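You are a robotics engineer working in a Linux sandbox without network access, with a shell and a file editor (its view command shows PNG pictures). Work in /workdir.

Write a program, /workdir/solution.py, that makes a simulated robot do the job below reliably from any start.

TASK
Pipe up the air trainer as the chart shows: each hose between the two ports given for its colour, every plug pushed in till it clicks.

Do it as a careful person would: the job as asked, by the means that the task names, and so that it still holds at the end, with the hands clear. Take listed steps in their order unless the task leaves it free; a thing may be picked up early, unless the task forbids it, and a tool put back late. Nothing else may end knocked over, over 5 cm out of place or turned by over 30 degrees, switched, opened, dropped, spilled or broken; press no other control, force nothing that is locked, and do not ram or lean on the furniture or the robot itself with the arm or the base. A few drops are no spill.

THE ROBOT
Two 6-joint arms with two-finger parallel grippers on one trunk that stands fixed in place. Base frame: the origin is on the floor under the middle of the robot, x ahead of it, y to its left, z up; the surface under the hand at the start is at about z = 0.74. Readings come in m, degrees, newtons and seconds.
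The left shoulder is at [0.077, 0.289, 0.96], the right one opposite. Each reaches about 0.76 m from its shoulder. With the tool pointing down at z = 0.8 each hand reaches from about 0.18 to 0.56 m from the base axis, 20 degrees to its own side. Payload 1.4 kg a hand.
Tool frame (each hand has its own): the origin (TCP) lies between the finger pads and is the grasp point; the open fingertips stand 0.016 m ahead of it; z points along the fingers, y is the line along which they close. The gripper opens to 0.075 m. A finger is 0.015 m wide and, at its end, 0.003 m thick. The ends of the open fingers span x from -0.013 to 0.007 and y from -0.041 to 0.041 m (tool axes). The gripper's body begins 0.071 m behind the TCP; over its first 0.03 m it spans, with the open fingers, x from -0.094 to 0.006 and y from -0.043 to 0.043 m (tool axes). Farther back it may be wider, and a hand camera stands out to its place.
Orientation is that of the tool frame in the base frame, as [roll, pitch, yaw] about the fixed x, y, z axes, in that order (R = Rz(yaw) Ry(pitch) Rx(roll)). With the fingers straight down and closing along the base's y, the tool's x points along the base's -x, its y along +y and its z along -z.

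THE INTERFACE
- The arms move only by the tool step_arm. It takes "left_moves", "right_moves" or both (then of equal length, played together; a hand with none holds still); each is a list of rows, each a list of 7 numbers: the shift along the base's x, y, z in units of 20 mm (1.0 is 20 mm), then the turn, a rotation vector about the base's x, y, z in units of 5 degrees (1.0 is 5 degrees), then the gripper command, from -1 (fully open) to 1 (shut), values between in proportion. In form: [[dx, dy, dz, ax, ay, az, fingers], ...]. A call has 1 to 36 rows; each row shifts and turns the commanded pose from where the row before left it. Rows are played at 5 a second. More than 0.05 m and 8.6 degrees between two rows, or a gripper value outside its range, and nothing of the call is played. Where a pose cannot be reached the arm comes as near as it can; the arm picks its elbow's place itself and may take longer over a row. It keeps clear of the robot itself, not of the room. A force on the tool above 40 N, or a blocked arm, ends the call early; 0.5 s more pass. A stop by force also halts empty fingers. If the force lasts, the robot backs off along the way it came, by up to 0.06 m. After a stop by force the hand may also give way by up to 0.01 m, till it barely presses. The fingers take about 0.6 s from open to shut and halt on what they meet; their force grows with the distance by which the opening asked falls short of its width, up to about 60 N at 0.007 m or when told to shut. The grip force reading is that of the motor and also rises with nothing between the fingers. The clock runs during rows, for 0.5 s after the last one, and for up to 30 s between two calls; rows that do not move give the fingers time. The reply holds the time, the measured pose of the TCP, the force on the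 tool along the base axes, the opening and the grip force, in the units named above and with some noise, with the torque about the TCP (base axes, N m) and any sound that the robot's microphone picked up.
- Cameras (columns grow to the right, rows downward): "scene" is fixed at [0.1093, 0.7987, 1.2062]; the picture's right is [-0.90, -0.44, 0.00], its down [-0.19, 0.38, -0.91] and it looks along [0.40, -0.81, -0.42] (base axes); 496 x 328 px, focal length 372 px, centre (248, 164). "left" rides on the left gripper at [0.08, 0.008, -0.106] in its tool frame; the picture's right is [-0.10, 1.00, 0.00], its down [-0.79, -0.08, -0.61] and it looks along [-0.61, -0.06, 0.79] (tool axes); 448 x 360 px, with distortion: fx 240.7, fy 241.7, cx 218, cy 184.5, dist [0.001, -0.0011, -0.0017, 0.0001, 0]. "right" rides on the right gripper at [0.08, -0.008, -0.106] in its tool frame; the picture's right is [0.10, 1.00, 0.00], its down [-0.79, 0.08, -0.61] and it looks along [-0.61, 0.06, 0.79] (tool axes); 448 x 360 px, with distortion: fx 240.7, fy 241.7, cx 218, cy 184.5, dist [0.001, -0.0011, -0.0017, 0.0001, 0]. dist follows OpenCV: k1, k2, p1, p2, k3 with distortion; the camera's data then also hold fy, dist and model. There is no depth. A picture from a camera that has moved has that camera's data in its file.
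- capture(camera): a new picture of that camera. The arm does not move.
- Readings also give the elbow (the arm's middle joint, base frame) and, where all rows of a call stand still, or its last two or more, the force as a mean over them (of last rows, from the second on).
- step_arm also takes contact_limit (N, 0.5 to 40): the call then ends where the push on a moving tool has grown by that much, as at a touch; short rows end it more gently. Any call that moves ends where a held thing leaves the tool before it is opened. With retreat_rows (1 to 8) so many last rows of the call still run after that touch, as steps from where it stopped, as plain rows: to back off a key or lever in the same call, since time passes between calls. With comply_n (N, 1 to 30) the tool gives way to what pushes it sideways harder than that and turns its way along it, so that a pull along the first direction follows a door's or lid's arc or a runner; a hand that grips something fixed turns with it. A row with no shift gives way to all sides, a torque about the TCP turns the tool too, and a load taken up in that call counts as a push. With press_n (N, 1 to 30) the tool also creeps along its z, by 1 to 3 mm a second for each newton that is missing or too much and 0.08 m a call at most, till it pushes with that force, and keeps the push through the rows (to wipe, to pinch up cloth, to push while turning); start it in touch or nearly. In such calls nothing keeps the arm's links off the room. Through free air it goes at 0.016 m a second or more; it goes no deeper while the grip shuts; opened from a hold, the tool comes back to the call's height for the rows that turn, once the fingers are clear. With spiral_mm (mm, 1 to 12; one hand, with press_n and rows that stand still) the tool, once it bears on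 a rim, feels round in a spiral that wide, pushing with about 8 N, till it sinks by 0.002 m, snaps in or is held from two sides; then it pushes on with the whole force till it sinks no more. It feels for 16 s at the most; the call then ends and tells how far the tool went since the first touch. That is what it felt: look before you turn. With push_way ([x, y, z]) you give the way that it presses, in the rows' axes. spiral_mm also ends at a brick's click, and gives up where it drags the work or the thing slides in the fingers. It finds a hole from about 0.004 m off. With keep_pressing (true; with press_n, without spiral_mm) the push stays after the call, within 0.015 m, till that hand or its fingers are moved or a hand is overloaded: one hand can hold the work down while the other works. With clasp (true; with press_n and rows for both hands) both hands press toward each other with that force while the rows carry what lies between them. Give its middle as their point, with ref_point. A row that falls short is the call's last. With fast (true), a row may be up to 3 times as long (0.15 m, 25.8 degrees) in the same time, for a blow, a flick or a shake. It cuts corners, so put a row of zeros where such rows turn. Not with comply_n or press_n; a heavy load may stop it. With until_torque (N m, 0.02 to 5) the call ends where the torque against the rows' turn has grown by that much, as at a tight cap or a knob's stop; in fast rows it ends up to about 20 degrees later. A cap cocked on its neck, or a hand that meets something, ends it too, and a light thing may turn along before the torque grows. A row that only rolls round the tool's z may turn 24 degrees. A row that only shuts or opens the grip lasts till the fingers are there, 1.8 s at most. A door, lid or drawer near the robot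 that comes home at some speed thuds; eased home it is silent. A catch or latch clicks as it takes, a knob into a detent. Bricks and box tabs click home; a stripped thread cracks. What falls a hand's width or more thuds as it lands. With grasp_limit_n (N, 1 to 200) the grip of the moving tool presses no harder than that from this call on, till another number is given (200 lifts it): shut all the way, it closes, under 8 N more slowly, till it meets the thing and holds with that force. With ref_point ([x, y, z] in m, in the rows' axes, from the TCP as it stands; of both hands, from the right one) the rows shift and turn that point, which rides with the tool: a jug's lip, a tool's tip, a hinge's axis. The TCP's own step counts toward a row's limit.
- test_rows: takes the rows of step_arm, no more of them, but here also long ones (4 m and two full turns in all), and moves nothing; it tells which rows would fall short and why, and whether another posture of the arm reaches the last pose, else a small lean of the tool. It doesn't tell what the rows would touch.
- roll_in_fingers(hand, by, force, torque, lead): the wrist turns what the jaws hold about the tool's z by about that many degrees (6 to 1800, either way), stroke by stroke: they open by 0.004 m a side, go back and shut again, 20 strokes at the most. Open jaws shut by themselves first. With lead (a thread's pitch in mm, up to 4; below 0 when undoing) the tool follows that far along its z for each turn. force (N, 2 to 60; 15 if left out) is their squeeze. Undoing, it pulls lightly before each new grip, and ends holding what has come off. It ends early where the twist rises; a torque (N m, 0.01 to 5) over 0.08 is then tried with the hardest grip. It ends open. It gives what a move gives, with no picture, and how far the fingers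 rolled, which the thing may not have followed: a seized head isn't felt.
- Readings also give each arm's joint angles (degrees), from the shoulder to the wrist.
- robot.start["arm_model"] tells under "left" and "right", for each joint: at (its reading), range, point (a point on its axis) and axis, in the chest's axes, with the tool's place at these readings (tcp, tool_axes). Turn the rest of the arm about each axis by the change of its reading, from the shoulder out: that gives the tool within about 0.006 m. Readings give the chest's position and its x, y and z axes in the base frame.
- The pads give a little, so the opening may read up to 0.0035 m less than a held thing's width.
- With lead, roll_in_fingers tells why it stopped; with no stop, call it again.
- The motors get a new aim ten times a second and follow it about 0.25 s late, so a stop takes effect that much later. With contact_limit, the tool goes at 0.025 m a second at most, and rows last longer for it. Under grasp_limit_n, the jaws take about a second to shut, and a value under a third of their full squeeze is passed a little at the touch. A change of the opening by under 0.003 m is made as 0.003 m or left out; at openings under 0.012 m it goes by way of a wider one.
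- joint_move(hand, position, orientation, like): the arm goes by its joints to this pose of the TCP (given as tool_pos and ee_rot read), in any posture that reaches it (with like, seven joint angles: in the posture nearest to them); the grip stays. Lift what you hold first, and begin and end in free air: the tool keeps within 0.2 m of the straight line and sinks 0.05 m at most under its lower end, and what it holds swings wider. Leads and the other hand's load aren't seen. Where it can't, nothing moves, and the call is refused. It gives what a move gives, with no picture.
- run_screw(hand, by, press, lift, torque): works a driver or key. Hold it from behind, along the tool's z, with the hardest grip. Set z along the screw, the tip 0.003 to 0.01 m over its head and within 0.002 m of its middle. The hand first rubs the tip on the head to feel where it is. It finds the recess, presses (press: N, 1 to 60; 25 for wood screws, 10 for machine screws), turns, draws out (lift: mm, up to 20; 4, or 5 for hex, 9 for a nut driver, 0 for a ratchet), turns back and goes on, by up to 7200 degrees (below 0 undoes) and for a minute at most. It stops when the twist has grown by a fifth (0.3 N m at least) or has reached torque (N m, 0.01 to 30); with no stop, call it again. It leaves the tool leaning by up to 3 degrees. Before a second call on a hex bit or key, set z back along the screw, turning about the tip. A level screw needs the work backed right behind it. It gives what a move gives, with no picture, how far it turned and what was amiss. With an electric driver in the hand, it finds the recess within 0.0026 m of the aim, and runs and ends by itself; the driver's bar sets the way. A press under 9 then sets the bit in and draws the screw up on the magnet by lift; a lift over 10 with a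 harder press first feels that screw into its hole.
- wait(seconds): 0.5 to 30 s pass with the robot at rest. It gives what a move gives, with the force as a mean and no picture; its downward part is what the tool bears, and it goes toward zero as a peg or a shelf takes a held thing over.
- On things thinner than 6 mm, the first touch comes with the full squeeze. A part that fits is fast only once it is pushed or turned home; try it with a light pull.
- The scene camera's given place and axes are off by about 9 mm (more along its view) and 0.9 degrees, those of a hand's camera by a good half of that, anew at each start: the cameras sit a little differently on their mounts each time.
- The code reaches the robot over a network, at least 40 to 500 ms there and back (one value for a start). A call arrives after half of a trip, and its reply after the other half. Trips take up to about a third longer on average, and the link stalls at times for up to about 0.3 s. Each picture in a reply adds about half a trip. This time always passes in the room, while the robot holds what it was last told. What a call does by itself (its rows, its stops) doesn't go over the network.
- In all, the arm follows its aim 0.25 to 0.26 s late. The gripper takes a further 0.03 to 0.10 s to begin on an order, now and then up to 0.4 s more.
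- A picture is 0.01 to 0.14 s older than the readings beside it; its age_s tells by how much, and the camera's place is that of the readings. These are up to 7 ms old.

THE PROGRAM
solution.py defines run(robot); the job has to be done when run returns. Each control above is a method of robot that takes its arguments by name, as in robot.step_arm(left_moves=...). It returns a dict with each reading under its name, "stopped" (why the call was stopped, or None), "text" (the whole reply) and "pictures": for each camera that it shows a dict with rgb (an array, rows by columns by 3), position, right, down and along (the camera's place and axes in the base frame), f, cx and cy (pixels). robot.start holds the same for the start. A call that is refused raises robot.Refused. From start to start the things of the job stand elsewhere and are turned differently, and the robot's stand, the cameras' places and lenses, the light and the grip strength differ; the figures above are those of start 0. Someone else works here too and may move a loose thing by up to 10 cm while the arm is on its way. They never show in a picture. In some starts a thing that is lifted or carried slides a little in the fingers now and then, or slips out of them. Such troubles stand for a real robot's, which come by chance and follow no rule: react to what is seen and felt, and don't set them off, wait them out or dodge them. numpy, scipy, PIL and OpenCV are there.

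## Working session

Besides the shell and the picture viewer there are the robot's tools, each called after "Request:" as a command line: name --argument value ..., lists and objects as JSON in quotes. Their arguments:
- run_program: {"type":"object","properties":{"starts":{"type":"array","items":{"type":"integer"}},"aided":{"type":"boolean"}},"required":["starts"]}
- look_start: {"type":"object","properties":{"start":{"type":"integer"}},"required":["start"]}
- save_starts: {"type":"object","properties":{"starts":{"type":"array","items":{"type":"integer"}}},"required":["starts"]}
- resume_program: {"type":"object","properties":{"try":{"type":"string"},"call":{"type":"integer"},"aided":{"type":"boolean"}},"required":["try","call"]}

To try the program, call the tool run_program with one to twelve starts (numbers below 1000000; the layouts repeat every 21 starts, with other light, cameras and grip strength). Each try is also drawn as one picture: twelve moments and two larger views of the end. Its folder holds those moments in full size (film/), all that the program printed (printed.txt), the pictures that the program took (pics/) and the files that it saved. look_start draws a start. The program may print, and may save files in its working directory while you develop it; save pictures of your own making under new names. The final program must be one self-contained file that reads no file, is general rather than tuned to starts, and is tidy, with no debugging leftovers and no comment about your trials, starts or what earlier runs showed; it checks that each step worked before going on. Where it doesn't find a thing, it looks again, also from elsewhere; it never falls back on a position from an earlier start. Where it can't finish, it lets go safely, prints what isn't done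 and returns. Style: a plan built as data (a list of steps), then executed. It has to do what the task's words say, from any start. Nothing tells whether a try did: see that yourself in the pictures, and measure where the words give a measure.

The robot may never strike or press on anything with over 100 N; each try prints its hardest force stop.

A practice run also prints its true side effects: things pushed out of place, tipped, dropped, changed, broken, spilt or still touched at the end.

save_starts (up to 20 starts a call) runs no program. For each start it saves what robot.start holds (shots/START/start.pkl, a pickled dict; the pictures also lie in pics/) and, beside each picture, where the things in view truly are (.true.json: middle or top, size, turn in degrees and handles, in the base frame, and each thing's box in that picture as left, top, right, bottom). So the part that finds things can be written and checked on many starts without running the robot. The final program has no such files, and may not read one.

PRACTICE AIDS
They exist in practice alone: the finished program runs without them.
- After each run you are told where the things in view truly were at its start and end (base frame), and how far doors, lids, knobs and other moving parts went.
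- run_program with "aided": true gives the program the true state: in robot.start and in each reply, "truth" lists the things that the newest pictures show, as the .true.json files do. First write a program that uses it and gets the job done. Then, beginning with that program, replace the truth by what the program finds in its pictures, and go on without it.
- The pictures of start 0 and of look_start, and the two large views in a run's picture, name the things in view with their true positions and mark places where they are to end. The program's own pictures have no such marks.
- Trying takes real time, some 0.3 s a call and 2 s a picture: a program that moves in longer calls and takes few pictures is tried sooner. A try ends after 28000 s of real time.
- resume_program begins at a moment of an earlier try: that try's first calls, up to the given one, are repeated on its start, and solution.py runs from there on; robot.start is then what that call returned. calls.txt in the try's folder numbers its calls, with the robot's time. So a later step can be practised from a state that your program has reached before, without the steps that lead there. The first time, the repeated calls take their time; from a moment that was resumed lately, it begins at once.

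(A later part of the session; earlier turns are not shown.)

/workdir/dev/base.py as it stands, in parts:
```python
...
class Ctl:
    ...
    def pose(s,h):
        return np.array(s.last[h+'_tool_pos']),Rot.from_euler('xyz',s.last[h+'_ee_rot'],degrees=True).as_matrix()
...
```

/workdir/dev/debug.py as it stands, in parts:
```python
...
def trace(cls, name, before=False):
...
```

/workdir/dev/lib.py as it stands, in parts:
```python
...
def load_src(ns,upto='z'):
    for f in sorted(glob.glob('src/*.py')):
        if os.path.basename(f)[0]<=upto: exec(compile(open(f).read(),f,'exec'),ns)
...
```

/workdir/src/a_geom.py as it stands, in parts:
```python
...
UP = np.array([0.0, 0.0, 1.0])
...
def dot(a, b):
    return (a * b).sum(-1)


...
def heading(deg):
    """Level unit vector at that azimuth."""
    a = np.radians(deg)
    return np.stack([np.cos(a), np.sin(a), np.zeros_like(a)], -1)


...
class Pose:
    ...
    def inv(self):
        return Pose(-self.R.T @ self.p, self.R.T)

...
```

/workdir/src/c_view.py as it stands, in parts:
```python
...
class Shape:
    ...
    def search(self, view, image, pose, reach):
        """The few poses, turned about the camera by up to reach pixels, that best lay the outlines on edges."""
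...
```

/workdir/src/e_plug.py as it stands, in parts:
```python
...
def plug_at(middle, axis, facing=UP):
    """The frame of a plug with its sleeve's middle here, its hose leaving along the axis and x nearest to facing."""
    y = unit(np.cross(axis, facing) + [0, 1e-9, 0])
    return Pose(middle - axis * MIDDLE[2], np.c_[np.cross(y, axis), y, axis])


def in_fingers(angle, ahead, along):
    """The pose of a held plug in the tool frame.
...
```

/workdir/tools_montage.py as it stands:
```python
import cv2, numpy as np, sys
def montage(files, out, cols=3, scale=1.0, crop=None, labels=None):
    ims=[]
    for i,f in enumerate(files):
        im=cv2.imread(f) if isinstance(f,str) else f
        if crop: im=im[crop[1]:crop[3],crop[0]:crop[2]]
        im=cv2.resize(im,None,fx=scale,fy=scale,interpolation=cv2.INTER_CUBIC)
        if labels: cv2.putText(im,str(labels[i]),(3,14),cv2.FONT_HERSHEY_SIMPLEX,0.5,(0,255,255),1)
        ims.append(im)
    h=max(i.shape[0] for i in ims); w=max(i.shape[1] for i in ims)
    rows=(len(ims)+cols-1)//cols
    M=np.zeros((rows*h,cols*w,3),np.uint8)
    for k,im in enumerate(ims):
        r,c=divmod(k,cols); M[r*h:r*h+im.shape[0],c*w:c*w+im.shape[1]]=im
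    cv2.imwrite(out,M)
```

View /workdir/tmp/m1.png

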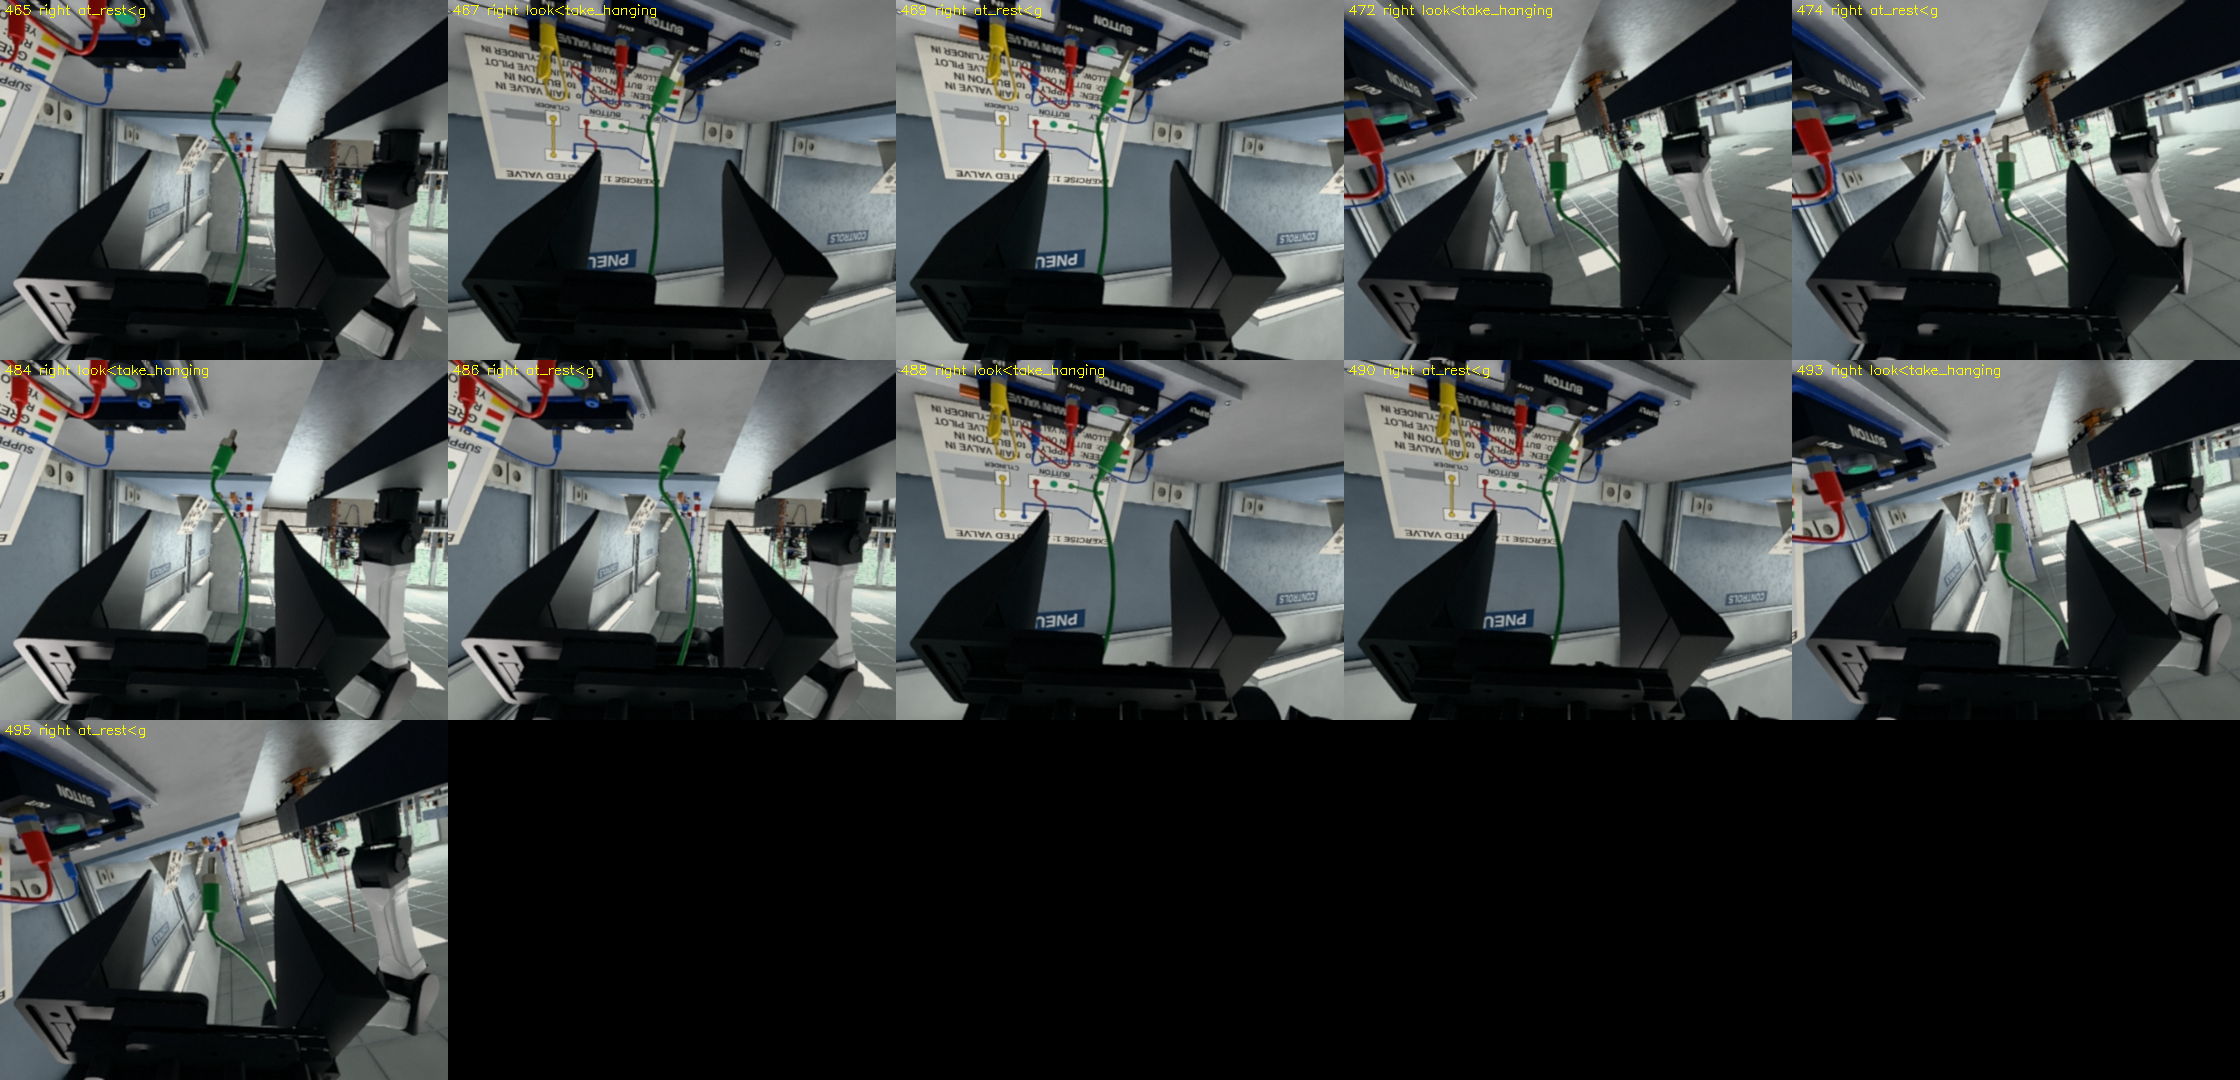

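```bash
cd /workdir && cat dev/t_side.py; cat dev/hang.py; grep -h "green hose\"" -A12 shots/9/pics/000_scene.true.json | head -40
```

```text
exec(open('/workdir/dev/lib.py').read()); load_src(globals())
import re,types
for f in sorted(sum((glob.glob('runs/%s*/trace.txt'%a) for a in sys.argv[1:]),[])):
    L=pickle.load(open(f.replace('trace.txt','log.pkl'),'rb')); job=Job(types.SimpleNamespace(start=L[0][2])); row=[]
    for l in open(f):
        m=re.search(r'  hose (\[.*?\]) (\[.*?\])',l)
        if m: hose=(np.array(eval(m.group(1)))+eval(m.group(2)))/1e3
        m=re.search(r'^(\d+) .*< side_grasp \[(\w+)\] = \[P\((\S+) (\S+) (\S+) az(\S+) el(\d+)\) P\(.*?az(\S+) el(\d+)',l)
        if m:
            i=int(m.group(1)); h=job.hands[m.group(2)=='right']; x,y,z,az,el,taz,tel=map(float,m.groups()[2:])
            while 'left_tool_pos' not in L[i][2]: i-=1
            for k in job.hands: k.note(L[i][2])
            axis=heading(az)*np.sin(np.radians(el))+UP*np.cos(np.radians(el)); plug=plug_at(np.array([x,y,z])/1e3+axis*.032,axis)
            try:
                fr,pose=job.side_grasp(h,plug,hose); naz=azimuth(pose.R[:,2])
                row.append('%d>%d/a%d%s'%(-taz*h.outward,-naz*h.outward,round(angle_of(pose.inv()*fr)),''))
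            except Trouble: row.append('%d>NONE(x%d el%d az%d)'%(-taz*h.outward,x,el,az))
    print(f.split('/')[1],*row)
import sys,glob,re,numpy as np
for f in sorted(sum((glob.glob('/workdir/runs/%s*/trace.txt'%a) for a in sys.argv[1:]),[])):
    print(f.split('/')[-2]); k=0
    for l in open(f):
        w=l.split()
        if len(w)>4 and w[2]=='>' and w[3] in('pick_up','unplug'): col=w[4]; k=0; s=''
        if 'touch_down' in l and len(re.findall(r'<(\S+) (\S+) (\S+) t',l))==2:
            p=np.array(eval(re.search(r'\[.*?\]',l).group(0))); T=np.array([[float(x) for x in g] for g in re.findall(r'<(\S+) (\S+) (\S+) t',l)])
            T=T[np.argsort(np.linalg.norm(T-p,axis=1))]; s='other dy %+.0f'%(T[1,1]-T[0,1])
        m=re.search(r'  hose (\[.*?\]) (\[.*?\])',l)
        if m: hose=np.array(eval(m.group(1)))+eval(m.group(2))
        m=re.search(r'< side_grasp \[(\w+)\] = \[P\((\S+) (\S+) (\S+) az(\S+) el(\d+)\) P\(.*? az(\S+) el(\d+)',l)
        if m:
            k+=1; side=m.group(1); x,y,z,az,el,taz,tel=map(float,m.groups()[1:]); a,e=np.radians([az,el]); ax=np.array([np.cos(a)*np.sin(e),np.sin(a)*np.sin(e),np.cos(e)])
            d=hose-[x,y,z]; d-=ax*(d@ax); txt='  %-6s #%d %-5s tilt %2.0f to %4.0f  curves %2.0f mm to %4.0f  tool az %4.0f el %2.0f'%(col,k,side,el,az,np.linalg.norm(d),np.degrees(np.arctan2(d[1],d[0])),taz,tel)
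        if '< take_hanging' in l: print(txt,re.search(side[0].upper()+r'\(.*? (a\d+)',l).group(1),s if k==1 else '')
{"time_s": 0.0, "things": [{"name": "blue hose", "centre": [0.503, 0.337, 0.743], "corners": [[0.444, 0.41, 0.747], [0.412, 0.364, 0.747], [0.55, 0.282, 0.742], [0.576, 0.314, 0.742]], "top_z": 0.747, "box": [98, 242, 140, 284]}, {"name": "blue hose plug", "centre": [0.425, 0.423, 0.747], "size": [0.014, 0.014, 0.05], "yaw": -124.0, "tilt": 90, "foot_top_z": [0.74, 0.754], "box": [93, 284, 104, 305]}, {"name": "blue hose plug", "centre": [0.393, 0.377, 0.747], "size": [0.014, 0.014, 0.05], "yaw": -124.0, "tilt": 90, "foot_top_z": [0.74, 0.754], "box": [134, 279, 144, 299]}, {"name": "green hose", "centre": [0.464, 0.215, 0.771], "corners": [[0.43, 0.265, 0.747], [0.412, 0.212, 0.747], [0.476, 0.186, 0.803], [0.5, 0.23, 0.768]], "top_z": 0.803, "box": [167, 207, 212, 256]}, {"name": "green hose plug", "centre": [0.408, 0.272, 0.747], "size": [0.014, 0.014, 0.05], "yaw": -108.0, "tilt": 90, "foot_top_z": [0.74, 0.754], "box": [178, 254, 193, 269]}, {"name": "green hose plug", "centre": [0.39, 0.219, 0.747], "size": [0.014, 0.014, 0.05], "yaw": -108.0, "tilt": 90, "foot_top_z": [0.74, 0.754], "box": [208, 247, 224, 262]}, {"name": "red hose", "centre": [0.526, -0.256, 0.743], "corners": [[0.569, -0.234, 0.742], [0.454, -0.243, 0.747], [0.471, -0.296, 0.747], [0.573, -0.272, 0.742]], "top_z": 0.747}, {"name": "red hose plug", "centre": [0.432, -0.25, 0.747], "size": [0.014, 0.014, 0.05], "yaw": -72.0, "tilt": 90, "foot_top_z": [0.74, 0.754], "box": [326, 188, 340, 194]}, {"name": "red hose plug", "centre": [0.449, -0.303, 0.747], "size": [0.014, 0.014, 0.05], "yaw": -72.0, "tilt": 90, "foot_top_z": [0.74, 0.754], "box": [328, 182, 338, 188]}, {"name": "yellow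 hose", "centre": [0.61, -0.361, 0.743], "corners": [[0.647, -0.327, 0.742], [0.54, -0.354, 0.747], [0.556, -0.407, 0.747], [0.656, -0.368, 0.742]], "top_z": 0.747, "box": [282, 170, 322, 177]}, {"name": "yellow hose plug", "centre": [0.518, -0.361, 0.747], "size": [0.014, 0.014, 0.05], "yaw": -73.0, "tilt": 90, "foot_top_z": [0.74, 0.754], "box": [318, 174, 335, 180]}, {"name": "yellow hose plug", "centre": [0.534, -0.414, 0.747], "size": [0.014, 0.014, 0.05], "yaw": -73.0, "tilt": 90, "foot_top_z": [0.74, 0.754], "box": [322, 170, 335, 175]}, {"name": "trainer push button", "centre": [0.475, 0.04, 0.799], "moves": "slides", "axis": [0.0, 0.0, -1.0], "now": -0.0, "shut_open": [0.0, 0.004]}]}
```

```bash
cd /workdir && cat > dev/takes.py <<'E'
exec(open('/workdir/dev/lib.py').read()); load_src(globals())
import re
rows=[]
for f in sorted(sum((glob.glob('runs/%s*/trace.txt'%a) for a in sys.argv[1:]),[])):
    pend=None
    for l in open(f):
        TT=lambda: np.array([[float(x) for x in g] for g in re.findall(r'<(\S+) (\S+) (\S+) t',l)])
        m=re.search(r'  hose (\[.*?\]) (\[.*?\])',l)
        if m: hose=(np.array(eval(m.group(1)))+eval(m.group(2)))/1e3
        m=re.search(r'^(\d+) .*< side_grasp \[(\w+)\] = \[P\((\S+) (\S+) (\S+) az(\S+) el(\d+)\) P\((\S+) (\S+) (\S+) az(\S+) el(\d+)',l)
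        if m:
            x,y,z,az,el,px,py,pz,taz,tel=map(float,m.groups()[2:]); axis=heading(az)*np.sin(np.radians(el))+UP*np.cos(np.radians(el))
            tz=heading(taz)*np.sin(np.radians(tel))-UP*np.cos(np.radians(tel)); fr=plug_at(np.array([x,y,z])/1e3+axis*.032,axis,tz)
            ang=np.degrees(np.arccos(-dot(tz,axis))); pose=fr*in_fingers(ang,0.008,0.036).inv()
            T=TT(); before=T[T[:,2].argmin()] if len(T) else None
            pend=(f.split('/')[1],int(m.group(1)),m.group(2)[0],el,ang,dot(hose-pose([-0.094,0,-0.071]),fr.R[:,0])*1e3,dot(hose-pose.p,pose.R[:,1])*1e3,fr,before)
        if 'close_on' in l and pend:
            T=TT(); side=pend[2].upper(); fr,before=pend[-2:]
            if before is not None and len(T):
                after=T[T[:,2].argmin()]; m=re.search(side+r'\((\S+) (\S+) (\S+)',l)
                err=fr.R.T@(after-[float(x) for x in m.groups()]) if m and ' X ' not in l else np.full(3,np.nan)
                rows.append((*pend[:-2],*(fr.R.T@(after-before)),*err))
            pend=None
for r in sorted(rows,key=lambda r:r[5])[:int(os.environ.get('N',50))]: print('%-15s %4d %s tilt %2.0f a%2.0f palm %3.0f aside %3.0f  moved %4.1f %4.1f %4.1f  err %4.1f %4.1f %4.1f'%r)
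R=np.array([r[3:] for r in rows]); print(len(R)); print(np.nanpercentile(R[:,-3],[0,5,25,50,75,95,100]).round(1))
E
python3 dev/takes.py 021 022 026
```

```text
026_start5259     35 l tilt 11 a58 palm  17 aside   4  moved  0.6  0.8 -0.2  err -1.3 -2.3  2.5
026_start6313    493 r tilt  6 a66 palm  17 aside  -7  moved  0.0  0.0  0.0  err -3.6  3.7 -0.5
021_start12       54 r tilt 12 a54 palm  17 aside   4  moved  0.9 -3.0  0.7  err -0.2 -1.4  0.3
026_start5259    469 r tilt 25 a54 palm  17 aside  69  moved 10.1  3.4 -1.9  err  nan  nan  nan
021_start22      174 r tilt  3 a54 palm  17 aside  -3  moved -0.7 -2.1 -1.1  err -2.8 -0.1  1.1
022_start1181    436 r tilt 16 a53 palm  17 aside  -9  moved  0.0  0.0  0.0  err  0.1  1.3  1.1
026_start5259    534 r tilt 26 a53 palm  17 aside  66  moved  9.2 -0.8 -0.6  err  nan  nan  nan
022_start753     208 l tilt 21 a58 palm  18 aside  41  moved  3.2 -1.6  2.9  err -2.5 -2.8  2.0
021_start12       34 l tilt  5 a66 palm  18 aside   5  moved  0.8 -0.6 -0.0  err -2.8 -0.3  0.2
022_start753     468 r tilt  9 a63 palm  18 aside  -8  moved -0.5 -0.7  2.1  err -1.9  2.3  0.4
026_start43       40 l tilt 11 a59 palm  18 aside   7  moved  0.5  2.2 -0.3  err  0.1 -1.4  0.1
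022_start1181    172 r tilt  3 a54 palm  19 aside  -6  moved  0.6 -0.8 -0.0  err  0.0 -0.1  1.0
022_start860     467 r tilt  6 a67 palm  19 aside  -5  moved  0.0  0.0  0.0  err -1.3  1.4  1.2
021_start22       42 l tilt 11 a58 palm  19 aside   6  moved  0.5 -0.9 -0.1  err -0.5 -2.7  1.1
022_start860     224 l tilt 21 a54 palm  19 aside  41  moved  3.1  0.3  3.0  err  2.3 -2.6  4.1
026_start5259    555 r tilt 24 a53 palm  19 aside  67  moved  5.5 -1.9 -0.1  err  nan  nan  nan
026_start49      177 r tilt  4 a55 palm  19 aside  -5  moved -1.4 -0.0  0.0  err -7.8  0.6  1.2
026_start647      35 l tilt 11 a58 palm  19 aside   5  moved -0.1  1.4  0.0  err -0.9 -1.5  2.2
026_start45      211 l tilt 18 a58 palm  19 aside  38  moved  5.7 -1.3  3.8  err  3.7 -2.8  2.1
022_start326     458 r tilt  9 a66 palm  19 aside  -4  moved -0.1  0.1 -1.0  err -0.9  3.5  3.6
022_start1287    194 r tilt  4 a58 palm  19 aside -10  moved -0.4  2.2  0.1  err -3.6  4.7  3.2
026_start647     178 l tilt 22 a66 palm  19 aside  65  moved  0.6 -2.0  0.8  err -1.7 -4.2  0.7
022_start326     179 r tilt  4 a54 palm  19 aside  -6  moved  0.5  2.2  0.1  err -3.2  4.0 -0.7
022_start860     179 r tilt  5 a54 palm  19 aside  -8  moved  0.6  0.8  0.1  err -1.4 -0.2  0.0
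021_start15       49 l tilt  6 a66 palm  19 aside   2  moved -0.3  1.3 -1.1  err -2.0 -1.0  0.2
026_start647     448 r tilt  6 a66 palm  19 aside  -0  moved  0.0  0.0  0.0  err -0.3  2.2  0.2
021_start24      257 l tilt 15 a54 palm  19 aside  42  moved  0.0  0.0  0.0  err -3.0 -1.4 -0.3
022_start1287     45 l tilt  9 a63 palm  19 aside   5  moved -0.3  1.4 -0.0  err -1.2 -2.3  3.4
026_start5259    177 r tilt  3 a62 palm  19 aside  -4  moved  0.0  0.0  0.0  err -1.5  3.8  0.2
022_start860      36 l tilt 12 a58 palm  19 aside   5  moved  0.3  2.2 -0.1  err -0.4  0.6  2.1
022_start968     182 l tilt 19 a54 palm  20 aside  39  moved  1.0 -1.3  2.5  err -0.9 -3.8  2.4
026_start434     198 r tilt  8 a58 palm  20 aside -11  moved  0.0  0.0  0.0  err -0.7  2.8  2.4
022_start1287    351 l tilt  5 a66 palm  20 aside -11  moved -0.1 -3.1  0.3  err -1.1 -5.9  1.5
022_start1287    218 l tilt 17 a54 palm  20 aside  35  moved  2.1  1.1  0.6  err  1.1 -1.4  2.4
026_start45       40 l tilt  6 a66 palm  20 aside  -1  moved -0.2  1.4 -0.1  err -2.8 -0.5 -0.8
026_start220     207 r tilt  2 a58 palm  20 aside  -8  moved -0.2 -1.4 -0.0  err -0.9  3.0  2.1
021_start12      171 r tilt  2 a62 palm  20 aside   1  moved -0.2 -1.4 -0.0  err -0.8 -0.6  1.0
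022_start860     337 l tilt  6 a54 palm  21 aside  10  moved  0.2  2.2  1.0  err -1.6 -0.2  1.8
026_start3157    224 l tilt 22 a62 palm  21 aside  42  moved  5.4  0.7  3.6  err  4.4 -2.2  4.6
022_start753      45 l tilt  6 a66 palm  21 aside   3  moved  0.0  0.0  0.0  err -2.3 -3.3  0.4
022_start968     407 r tilt  8 a66 palm  21 aside  -1  moved  0.1 -2.2 -0.3  err -1.7 -1.1  1.0
026_start6313    221 l tilt 19 a54 palm  21 aside  38  moved  2.5 -0.9  3.4  err -2.8 -5.6  4.2
022_start1287    491 r tilt 15 a59 palm  21 aside  -8  moved  0.1  2.2  0.4  err -1.2  6.1  4.5
026_start3157     57 r tilt 14 a54 palm  21 aside  24  moved  0.0  0.0  0.0  err -1.9  2.2  3.3
026_start220     345 l tilt  5 a66 palm  21 aside  -9  moved  0.0  0.0  0.0  err -3.1 -2.7  0.3
022_start1181    303 l tilt 10 a62 palm  21 aside   5  moved  0.7  0.9  0.8  err -1.9 -1.1  0.4
026_start1075    380 l tilt  8 a54 palm  21 aside   8  moved  0.0  0.0  0.0  err -1.7 -2.5  0.0
026_start2101    340 l tilt  7 a53 palm  21 aside   9  moved -0.6 -0.8 -0.0  err  0.8 -4.2 -0.7
026_start5259    511 r tilt 24 a58 palm  21 aside  65  moved  9.5 -4.9  1.8  err  nan  nan  nan
022_start541     352 r tilt  9 a63 palm  21 aside  -6  moved -1.0 -0.4 -0.9  err -0.3  0.8  1.1
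184
[-7.8 -3.8 -2.8 -1.6 -0.4  2.1  4.4]
```

```bash
cd /workdir && cp -r src old/src_v5 && sed -n 290,303p src/g_job.py; cat dev/ed.py; cat dev/t_plan.py; awk '$1>=249 && $1<=262' runs/026_start2101/trace.txt | sed 's/L([^)]*)//' | cut -c1-200; python3 - <<'E'
import pickle
log=pickle.load(open('/workdir/runs/026_start2101/log.pkl','rb'))
for i in range(250,262): print(i,log[i][0],log[i][2].get('right_opening'),log[i][2].get('right_tool_pos'),log[i][2].get('right_ee_rot'),[l[:200] for l in log[i][2]['text'].split('\n') if 'reach' in l])
E
```

```text
        """Both hands side by side, each with its plug."""
        spots = [self.hang_spot() + [0, 0.07 * hand.outward, 0.12] for hand in self.hands]
        return {hand: [Pose(spot, tool(-52 * hand.outward, 60))] for hand, spot in zip(self.hands, spots)}

    def hand_over(self, colour):
        """Gives each hand a plug, held ready for plugging in: each in turn takes the one that hangs from the other."""
        for _ in range(3):
            if len(self.open_ports(colour)) < 2 or all(map(ready, self.hands)):
                return
            holder = max(self.hands, key=lambda hand: (ready(hand), hand.held is not None))
            taker = self.other(holder)
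            if holder.held is None:
                raise Trouble(f"the {colour} hose was dropped")
            if taker.held:
class Ed:
    def __init__(s,f): s.f=f; s.s=open(f).read()
    def rep(s,a,b,cnt=1):
        assert s.s.count(a)>=1,a
        assert cnt==0 or s.s.count(a)==1,('many',a)
        s.s=s.s.replace(a,b)
    def between(s,a,b,new):
        i=s.s.index(a); j=s.s.index(b,i) if b else len(s.s)
        s.s=s.s[:i]+new+s.s[j:]
    def save(s): open(s.f,'w').write(s.s)
exec(open('/workdir/dev/lib.py').read()); load_src(globals())
import types
s=pickle.load(open('shots/0/start.pkl','rb'))
job=Job(types.SimpleNamespace(start=s)); rig=job.rig
for y0 in (-0.05,0.1):
    job.rig.estimate[1]=y0; job.plugged={}
    print('y0',y0)
    for colour,ports in CHART.items():
        for k,port in enumerate(ports):
            h=job.hand_for(colour,port); o=job.other(h); txt='%-17s'%port
            for a in (54,62,66):
                h.held=o.held=in_fingers(a,.008,.036)
                az=job.approach(h,port); pose=upright(h.held,job.port(port)-UP*.01,az)
                sh,saz=job.steep_grasp(h,port,az); txt+=' |a%d az %d free %.0f steep a%.0f az%.0f'%(a,az,1e3*job.clearance(pose,.03),angle_of(sh),saz)
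                if k==0:
                    sb=job.standby(o,pose+UP*.018,colour); txt+=' apart %.0f clear %.0f'%(1e3*hands_apart(sb,pose),1e3*job.clearance(sb+UP*-.03,.02))
            print('  ',txt)
            job.plugged[port]=True
    print([(lambda g:(round(angle_of(g[0])),int(g[1])))(job.steep_grasp(job.hand_for(c,p),p,-40*job.hand_for(c,p).outward)) for c in CHART for p in CHART[c]])
for colour in ('green','blue'):
  for h in job.hands:
    o=job.other(h)
    for a in (22,54,80,110):
        h.held=in_fingers(a,.008,.032); hp=job.holding_pose(h,colour); spot=job.hang_spot(); q,room=rig.joints(h,hp)
        R=tool(-20*o.outward,57); R2=tool(-80*o.outward,57)
        sp=np.r_[h.arm.base[:2]+[.4,0],spot[2]]; hi=job.holding_pose(h,colour,sp,0)
        print(colour,h.side,a,hp.p.round(3),np.degrees(q).round(),round(room),(hp.R@h.held.R[:,2]).round(2),'apart',[round(1e3*hands_apart(Pose(spot-R@[.018,0,0],R),hp)) for R in (R,R2)],'lift',np.degrees(rig.joints(h,hi)[0]).round(),round(rig.joints(h,hi)[1]))
249 477s      push [572.8, 56.1, 811.5] F [3.1, 6.4, 22.1] <580 64 815 t2> <539 250 898 t2>
250 479s      push [579.5, 59.9, 824.1] F [-2.9, 0.8, 11.8] <580 64 815 t3> <539 250 898 t2>
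250 479s < push [right] = None  R(583 63 811 t5 a42 g13.9) <580 64 815 t3> <539 250 898 t2>
251 482s    ! play ["right hand out of reach, approached as far as the arm can: row 1 (row 1: the arm can't take that pose from this posture; short by 0.0 m and 3.0 degree"] 
255 486s   sight right 0.79 508 ok [-2.1, 0.9, 0.1] [-0.  -0.2  0.1] left [-0.5, -0.1, -0.1] [-0.  -0.   0.1]
258 491s < straddle [right blue main valve IN] = P(583 66 797 az0 el0)  <580 65 815 t1> <539 250 898 t2>
260 495s X close_on the fingers missed the blue plug  <580 65 815 t1> <539 250 898 t2>
260 495s X press_home the fingers missed the blue plug  <580 65 815 t1> <539 250 898 t2>
260 495s > press_home blue main valve IN
250 step_arm 0.0139 [0.5798, 0.061, 0.8312] [178.1, 49.2, -134.1] []
251 step_arm 0.026 [0.5792, 0.0632, 0.8345] [177.8, 49.6, -134.1] ["right hand out of reach, approached as far as the arm can: row 1 (row 1: the arm can't take that pose from this posture; short by 0.0 m and 3.0 degrees)"]
252 step_arm 0.026 [0.5792, 0.0596, 0.8268] [178.9, 45.7, -131.8] []
253 step_arm 0.026 [0.5802, 0.0622, 0.8364] [179.6, 43.3, -131.4] []
254 step_arm 0.026 [0.5793, 0.0624, 0.8364] [179.8, 43.1, -131.4] []
255 capture None None None []
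256 step_arm 0.026 [0.5766, 0.0629, 0.8339] [179.7, 43.0, -131.3] []
257 step_arm 0.026 [0.5776, 0.0645, 0.8402] [179.7, 43.9, -131.5] []
258 step_arm 0.026 [0.5824, 0.0678, 0.8497] [-179.6, 45.0, -131.1] []
259 step_arm 0.0019 [0.5855, 0.0698, 0.8522] [-179.6, 46.2, -131.2] []
260 step_arm 0.026 [0.5855, 0.0704, 0.8526] [-179.7, 46.3, -131.1] []
261 step_arm 0.026 [0.5759, 0.0622, 0.8337] [179.6, 42.8, -132.0] []
```

```bash
cd /workdir && wc -l src/*.py && cat build.sh && cat src/a_geom.py src/b_arm.py
```

```text
   81 src/a_geom.py
   55 src/b_arm.py
  165 src/c_view.py
   45 src/d_board.py
  154 src/e_plug.py
  221 src/f_rig.py
  651 src/g_job.py
 1372 total
#!/bin/bash
# build.sh [debug files...]
cat src/*.py "$@" > solution.py
python3 -m pyflakes solution.py 2>/dev/null; python3 -c "compile(open('solution.py').read(),'s','exec')"
from collections import namedtuple

import cv2
import numpy as np
from scipy import ndimage
from scipy.spatial.transform import Rotation

UP = np.array([0.0, 0.0, 1.0])


# ---------------------------------------------------------------- geometry

def rotv(v):
    return Rotation.from_rotvec(v).as_matrix()


def logr(R):
    return Rotation.from_matrix(R).as_rotvec()


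def norm(v):
    return np.linalg.norm(v, axis=-1)


def unit(v):
    v = np.asarray(v, float)
    return v / norm(v)[..., None]


def dot(a, b):
    return (a * b).sum(-1)


def wrap(a):
    return (a + np.pi) % (2 * np.pi) - np.pi


def heading(deg):
    """Level unit vector at that azimuth."""
    a = np.radians(deg)
    return np.stack([np.cos(a), np.sin(a), np.zeros_like(a)], -1)


def azimuth(v):
    return np.degrees(np.arctan2(v[..., 1], v[..., 0]))


def tool(az, lean):
    """Tool axes with the fingers leaning from straight down toward the azimuth az (degrees)."""
    return rotv(UP * np.radians(az)) @ rotv([0, -np.radians(lean), 0]) @ np.diag([-1.0, 1.0, -1.0])


class Pose:
    """A rigid frame: origin p and axes R."""

    def __init__(self, p, R):
        self.p, self.R = np.asarray(p, float), np.asarray(R, float)

    def __call__(self, points):
        return np.asarray(points) @ self.R.T + self.p

    def __mul__(self, other):
        return Pose(self(other.p), self.R @ other.R)

    def __add__(self, shift):
        return Pose(self.p + shift, self.R)

    def inv(self):
        return Pose(-self.R.T @ self.p, self.R.T)

    def nudged(self, step):
        """Shifted by step[:3] and turned by step[3:] in its own axes."""
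        return self * Pose(step[:3], rotv(step[3:]))

    def offset_to(self, other):
        """The step that nudges this frame onto the other."""
        return np.r_[self.R.T @ (other.p - self.p), logr(self.R.T @ other.R)]



ORIGIN = Pose(np.zeros(3), np.eye(3))

class Arm:
    """Kinematics of one arm, from the model that the robot gives at the start."""

    def __init__(self, start, side):
        model, used = start["arm_model"][side], [0, 1, 3, 4, 5, 6]
        chest = np.array(start["chest position"])
        self.home, self.limits = (np.radians(np.array(model[k])[used]) for k in ("at", "range"))
        self.points, self.axes = np.array(model["point"])[used] + chest, unit(np.array(model["axis"])[used])
        self.tool = Pose(model["tcp"] + chest, Rotation.from_matrix(np.array(model["tool_axes"]).T).as_matrix())
        P, A = self.points, self.axes
        wrist = P[4] + A[4] * dot(P[5] - P[4], A[4])
        self.wrist, self.base = self.tool.inv()(wrist), np.r_[P[0, :2], P[1, 2]]
        flat = [complex(dot(b - a, np.cross(A[1], UP)), b[2] - a[2])
                for a, b in zip([self.base, *P[1:4]], [*P[1:4], wrist])]
        self.shoulder, self.links = flat[0], np.abs(flat[1:])
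        self.zero = self._angles(self.tool)[0]
        self.sign = np.array([np.sign(wrap(self._angles(self.forward(self.home + 0.05 * e))[0] - self.zero) @ e)
                              for e in np.eye(6)])

    def _frames(self, q):
        frames = [ORIGIN]
        for point, R in zip(self.points, rotv(self.axes * (q - self.home)[:, None])):
            frames.append(frames[-1] * Pose(point - R @ point, R))
        return frames

    def forward(self, q):
        return self._frames(q)[-1] * self.tool

    def jacobian(self, q):
        frames = self._frames(q)
        tcp = frames[-1](self.tool.p)
        return np.array([np.r_[np.cross(f.R @ a, tcp - f(p)), f.R @ a]
                         for f, p, a in zip(frames, self.points, self.axes)]).T

    def _angles(self, pose):
        wrist = pose(self.wrist) - self.base
        out = heading(azimuth(wrist))
        z = pose.R[:, 2]
        yaw, pitch = np.arcsin(np.clip(dot(z, np.cross(UP, out)), -1, 1)), np.arctan2(z[2], dot(z, out))
        a, b, c = self.links
        v = dot(wrist, out) + 1j * wrist[2] - self.shoulder - c * np.exp(1j * pitch)
        upper = np.angle(v) + np.arccos(np.clip((a * a + abs(v) ** 2 - b * b) / (2 * a * abs(v)), -1, 1))
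        fore = np.angle(v - a * np.exp(1j * upper))
        across = out * np.sin(pitch) - UP * np.cos(pitch)
        roll = np.arctan2(dot(np.cross(across, pose.R[:, 0]), z), dot(across, pose.R[:, 0]))
        return np.array([np.radians(azimuth(wrist)), upper, fore - upper, pitch - fore, yaw, roll]), a + b - abs(v)

    def inverse(self, pose):
        """Joint angles for a tool pose, and the room left: degrees to a limit, or steps of 2.5 mm to full stretch."""
        angles, spare = self._angles(pose)
        middle = self.limits.mean(1)
        q = middle + wrap(self.home + self.sign * (angles - self.zero) - middle)
        return q, min(np.degrees(np.abs(self.limits - middle[:, None])[:, 0] - np.abs(q - middle)).min(), spare * 400)
```

```bash
cd /workdir && cat src/f_rig.py
```

```text
# ---------------------------------------------------------------- the robot

TIP = np.array([0.005, 0, 0.016])  # the fingertips' corner that the hand's camera sees, in the tool frame
FINGER_END = np.array([[-0.013, 0, 0.016], [0.007, 0, 0.016]])
CAMERA, CAMERA_RADIUS = np.array([0.08, 0, -0.106]), 0.026
TRUNK = np.array([0.145, 0.15, -0.085])  # the upper front corner of the robot's trunk, from the chest
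JOINT_STIFFNESS = np.array([300, 300, 300, 10, 10, 10])
WIDE = 0.075


class Trouble(Exception):
    """A step did not work out."""


class Hand:
    """One arm with its gripper and camera."""

    def __init__(self, start, side, slot):
        self.side, self.arm, self.slot = side, Arm(start, side), slot
        self.outward = 1 if side == "left" else -1
        self.held = None  # the pose, in the tool frame, of the plug between the fingers
        self.note(start)
        self.aim, self.asked = self.read, self.gap
        self.posture = self.arm.inverse(self.read)[0]  # at the last sight of the trainer
        self.mount = self.read.inv() * View(start["pictures"][side], self.gap).stated
        self.anchor = self.arm.jacobian(self.arm.inverse(Pose(self.arm.base + [0.3, 0, -0.1], tool(0, 0)))[0])[:3]

    def note(self, reply):
        turn = Rotation.from_euler("xyz", reply[self.side + "_ee_rot"], degrees=True)
        self.read = Pose(reply[self.side + "_tool_pos"], turn.as_matrix())
        self.gap = reply[self.side + "_opening"]
        if self.gap < 0.009:
            self.held = None

    def radial(self, point):
        return azimuth(point - self.arm.base)


class Rig:
    """Moves the hands to true poses, learning from its pictures how far the readings are off.

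    The estimate holds the trainer's place and turn, then for each hand its joints' offsets, a shift of
    the whole arm and the error of the camera's mount.
    """

    def __init__(self, robot):
        self.robot, self.sounds, self.trunk = robot, set(), TRUNK + robot.start["chest position"]
        self.hands = [Hand(robot.start, side, 4 + 15 * i) for i, side in enumerate(("left", "right"))]
        per_hand = np.r_[np.radians([0.4] * 3 + [3] * 3), [0.004] * 6, np.radians([0.4] * 3)]
        self.estimate = np.r_[0.53, 0, 0.74, 0, np.zeros(30)]
        self.covariance = np.diag(np.r_[0.1, 0.1, 0.01, 0.3, per_hand, per_hand] ** 2)

    def board(self, estimate=None):
        x = self.estimate if estimate is None else estimate
        return Pose(x[:3], rotv(UP * x[3]))

    def true(self, hand, read=None, estimate=None):
        """Where the tool truly is at this reading."""
        x = (self.estimate if estimate is None else estimate)[hand.slot:]
        return hand.arm.forward(hand.arm.inverse(read or hand.read)[0] + x[:6]) + (x[6:9] - hand.anchor @ x[:6])

    def mount(self, hand, estimate=None):
        return hand.mount.nudged((self.estimate if estimate is None else estimate)[hand.slot + 9:hand.slot + 15])

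    def joints(self, hand, pose):
        """The joint readings at which the tool truly has this pose, and the room left there, also to the trunk."""
        x = self.estimate[hand.slot:]
        q, room = hand.arm.inverse(pose + (hand.anchor @ x[:6] - x[6:9]))
        q = q - x[:6]
        off_trunk = norm(np.maximum(np.abs(pose(CAMERA)) - self.trunk, 0)) - CAMERA_RADIUS - 0.015
        return q, min(room, off_trunk * 400, *np.degrees((hand.arm.limits - q[:, None]) * [-1, 1]).ravel())

    def learn(self, misfit, noise):
        """Kalman update that drives misfit(estimate) toward zero; a misfit far beyond belief is left out."""
        now = misfit(self.estimate)
        H = np.array([(misfit(self.estimate + 1e-5 * e) - now) / 1e-5 for e in np.eye(len(self.estimate))]).T
        weight = np.linalg.inv(H @ self.covariance @ H.T + noise)
        if now @ weight @ now > 60:
            return False
        gain = self.covariance @ H.T @ weight
        self.estimate = self.estimate - gain @ now
        self.covariance = self.covariance - gain @ H @ self.covariance
        return True

    def capture(self, hand):
        view = View(self.listen(self.robot.capture(camera=hand.side))["pictures"][hand.side], hand.gap)
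        view.read = view.stated * hand.mount.inv()
        view.camera = self.true(hand, view.read) * self.mount(hand)
        view.trainer = None
        return view

    def sight(self, hand, view, fit):
        """Learns from the trainer's pose in a picture."""
        def misfit(x):
            return fit.pose.offset_to((self.true(hand, view.read, x) * self.mount(hand, x)).inv() * self.board(x))
        posture, drift = hand.arm.inverse(view.read)[0], np.zeros(len(self.estimate))
        drift[hand.slot + 3:hand.slot + 9] = np.repeat([0.01, 0.002], 3) ** 2 * (0.08 + norm(posture - hand.posture))
        self.covariance += np.diag(drift)
        hand.posture = posture
        if self.learn(misfit, 3 * fit.covariance + np.diag(np.r_[[0.0003] * 3, [0.002] * 3] ** 2)):
            view.camera, view.trainer = self.true(hand, view.read) * self.mount(hand), fit.pose

    def look(self, hand):
        view = self.capture(hand)
        fit = fit_trainer(view, [view.camera.inv() * self.board()], 36)
        if fit:
            self.sight(hand, view, fit)
        return view

    def play(self, aims, **options):
        """Commands the hands to their lists of poses, one a row; tells whether all rows were played."""
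        for first in range(0, max(map(len, aims.values())), 36):
            ways = {hand: [hand.aim] + poses[first:first + 36] for hand, poses in aims.items()}
            rows = {hand.side + "_moves": [
                np.r_[(b.p - a.p) / 0.02, np.degrees(logr(b.R @ a.R.T)) / 5, 1 - 2 * hand.asked / WIDE].tolist()
                for a, b in zip(way, way[1:])] for hand, way in ways.items()}
            holding = [hand for hand in aims if hand.held]
            reply = self.note(self.robot.step_arm(**rows, **options))
            moved = any(way[-1] is not way[0] for way in ways.values())
            short = reply["stopped"] or (moved and "out of reach" in reply["text"])
            for hand, way in ways.items():
                hand.aim = hand.read if short else way[-1]
                if "row's line" in reply["text"]:
                    line = unit(way[-1].p - way[0].p)
                    hand.aim = way[-1] + line * dot(hand.read.p - way[-1].p, line)
            if not all(hand.held for hand in holding):
                raise Trouble("a plug has slipped out of the fingers")
            if short:
                return False
        return True

    def note(self, reply):
        for hand in self.hands:
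            hand.note(reply)
        return self.listen(reply)

    def listen(self, reply):
        for line in reply["text"].splitlines():
            if line.startswith("heard"):
                self.sounds.update(sound for sound in ("snap", "pop") if sound in line)
        return reply

    def wait(self, seconds):
        self.note(self.robot.wait(seconds=seconds))

    def rows(self, ways, pace):
        """Commanded poses on the joints' straight ways through these joint readings; eased when the pace is slow."""
        ways = {hand: np.array([hand.arm.inverse(hand.aim)[0], *way]) for hand, way in ways.items()}
        legs = len(next(iter(ways.values()))) - 1

        def poses(hand, times):
            return [hand.arm.forward(q) for q in
                    np.array([np.interp(times, range(legs + 1), joint) for joint in ways[hand].T]).T]

        fine, cost = np.linspace(0, legs, 12 * legs + 1), 1e-6
        for hand in ways:
            way = poses(hand, fine)
            steps = np.array([a.offset_to(b) for a, b in zip(way, way[1:])])
            cost = np.maximum(cost, np.maximum(norm(steps[:, :3]) / 0.045, norm(steps[:, 3:]) / np.radians(7.7)))
        done = np.linspace(0, 1, int(cost.sum() / pace) + 2)[1:]
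        if pace < 0.65:
            done = done * done * (3 - 2 * done)
        times = np.interp(done * cost.sum(), np.r_[0, cost.cumsum()], fine)
        return {hand: poses(hand, times) for hand in ways}

    def go(self, ways, pace=1.0):
        """Moves the hands together through their lists of true poses."""
        solved = {hand: [self.joints(hand, pose) for pose in poses] for hand, poses in ways.items()}
        if min(room for way in solved.values() for _, room in way) < 0:
            raise Trouble("a pose is out of reach")
        aims = self.rows({hand: [q for q, _ in way] for hand, way in solved.items()}, pace)
        if not self.play({hand: way + way[-1:] for hand, way in aims.items()}):
            raise Trouble("an arm was stopped on its way")

    def adjust(self, hand, pose, tolerance=0.001):
        """Moves straight to a true pose close by, taking up what the soft joints leave."""
        for _ in range(3):
            now = self.true(hand)
            shift, turn = pose.p - now.p, logr(pose.R @ now.R.T)
            if norm(shift) < tolerance and norm(turn) < 0.015:
                return
            count = int(max(norm(shift) / 0.012, norm(turn) / 0.07)) + 1
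            aims = [Pose(hand.aim.p + shift * t, rotv(turn * t) @ hand.aim.R) for t in np.arange(1, count + 1) / count]
            if not self.play({hand: aims + aims[-1:]}):
                raise Trouble("an arm was stopped while it was lining up")

    def grip(self, hand, gap):
        hand.asked, hand.held = gap, None
        self.play({hand: [hand.aim] * 3})

    def loaded(self, hand, aim, force):
        """The command under which the soft joints, held at the aim, press straight down with this force."""
        q = hand.arm.inverse(aim)[0]
        return hand.arm.forward(q - force * hand.arm.jacobian(q)[2] / JOINT_STIFFNESS)

    def raised(self, hand, pose, height):
        """A pose above this one, leaning no more differently than the arm needs."""
        for turn in (0, 6, -6, 12, -12, 20, -20, 30, -30, 45):
            high = Pose(np.r_[pose.p[:2], max(pose.p[2], height)], pose.R @ rotv([0, -np.radians(turn), 0]))
            if self.joints(hand, high)[1] > 4:
                return high
        return Pose(np.r_[pose.p[:2], max(pose.p[2], height)], tool(hand.radial(pose.p), 30))


def hand_points(gap):
    """Spheres (centre in the tool frame, radius) that outline the fingers, the palm and the camera."""
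    spheres = [(*CAMERA, CAMERA_RADIUS)] + [(*(CAMERA - [0.07 * t, 0, 0.02 * t]), 0.005) for t in (0.3, 0.5, 0.7)]
    for t in np.linspace(0, 1, 11):
        for x, z in ((0.004, 0.016 - 0.087 * t), (-0.093 * t - 0.001, 0.016 - 0.071 * t)):
            spheres += [(x, s * (gap / 2 + w), z, 0) for s in (-1, 1) for w in (0, 0.003 + 0.028 * t ** 1.3)]
    spheres += [(x, y, z, 0) for x in (0.006, -0.094) for y in np.linspace(-0.05, 0.05, 9) for z in (-0.075, -0.1)]
    spheres += [(-0.044, 0, z, 0.045) for z in (-0.125, -0.166)]
    return np.array(spheres)[:, :3], np.array(spheres)[:, 3]


def hands_apart(one, other):
    """Least distance between two hands at these poses."""
    points, radii = hand_points(0.03)
    return (norm(one(points)[:, None] - other(points)) - radii - radii[:, None]).min()
```

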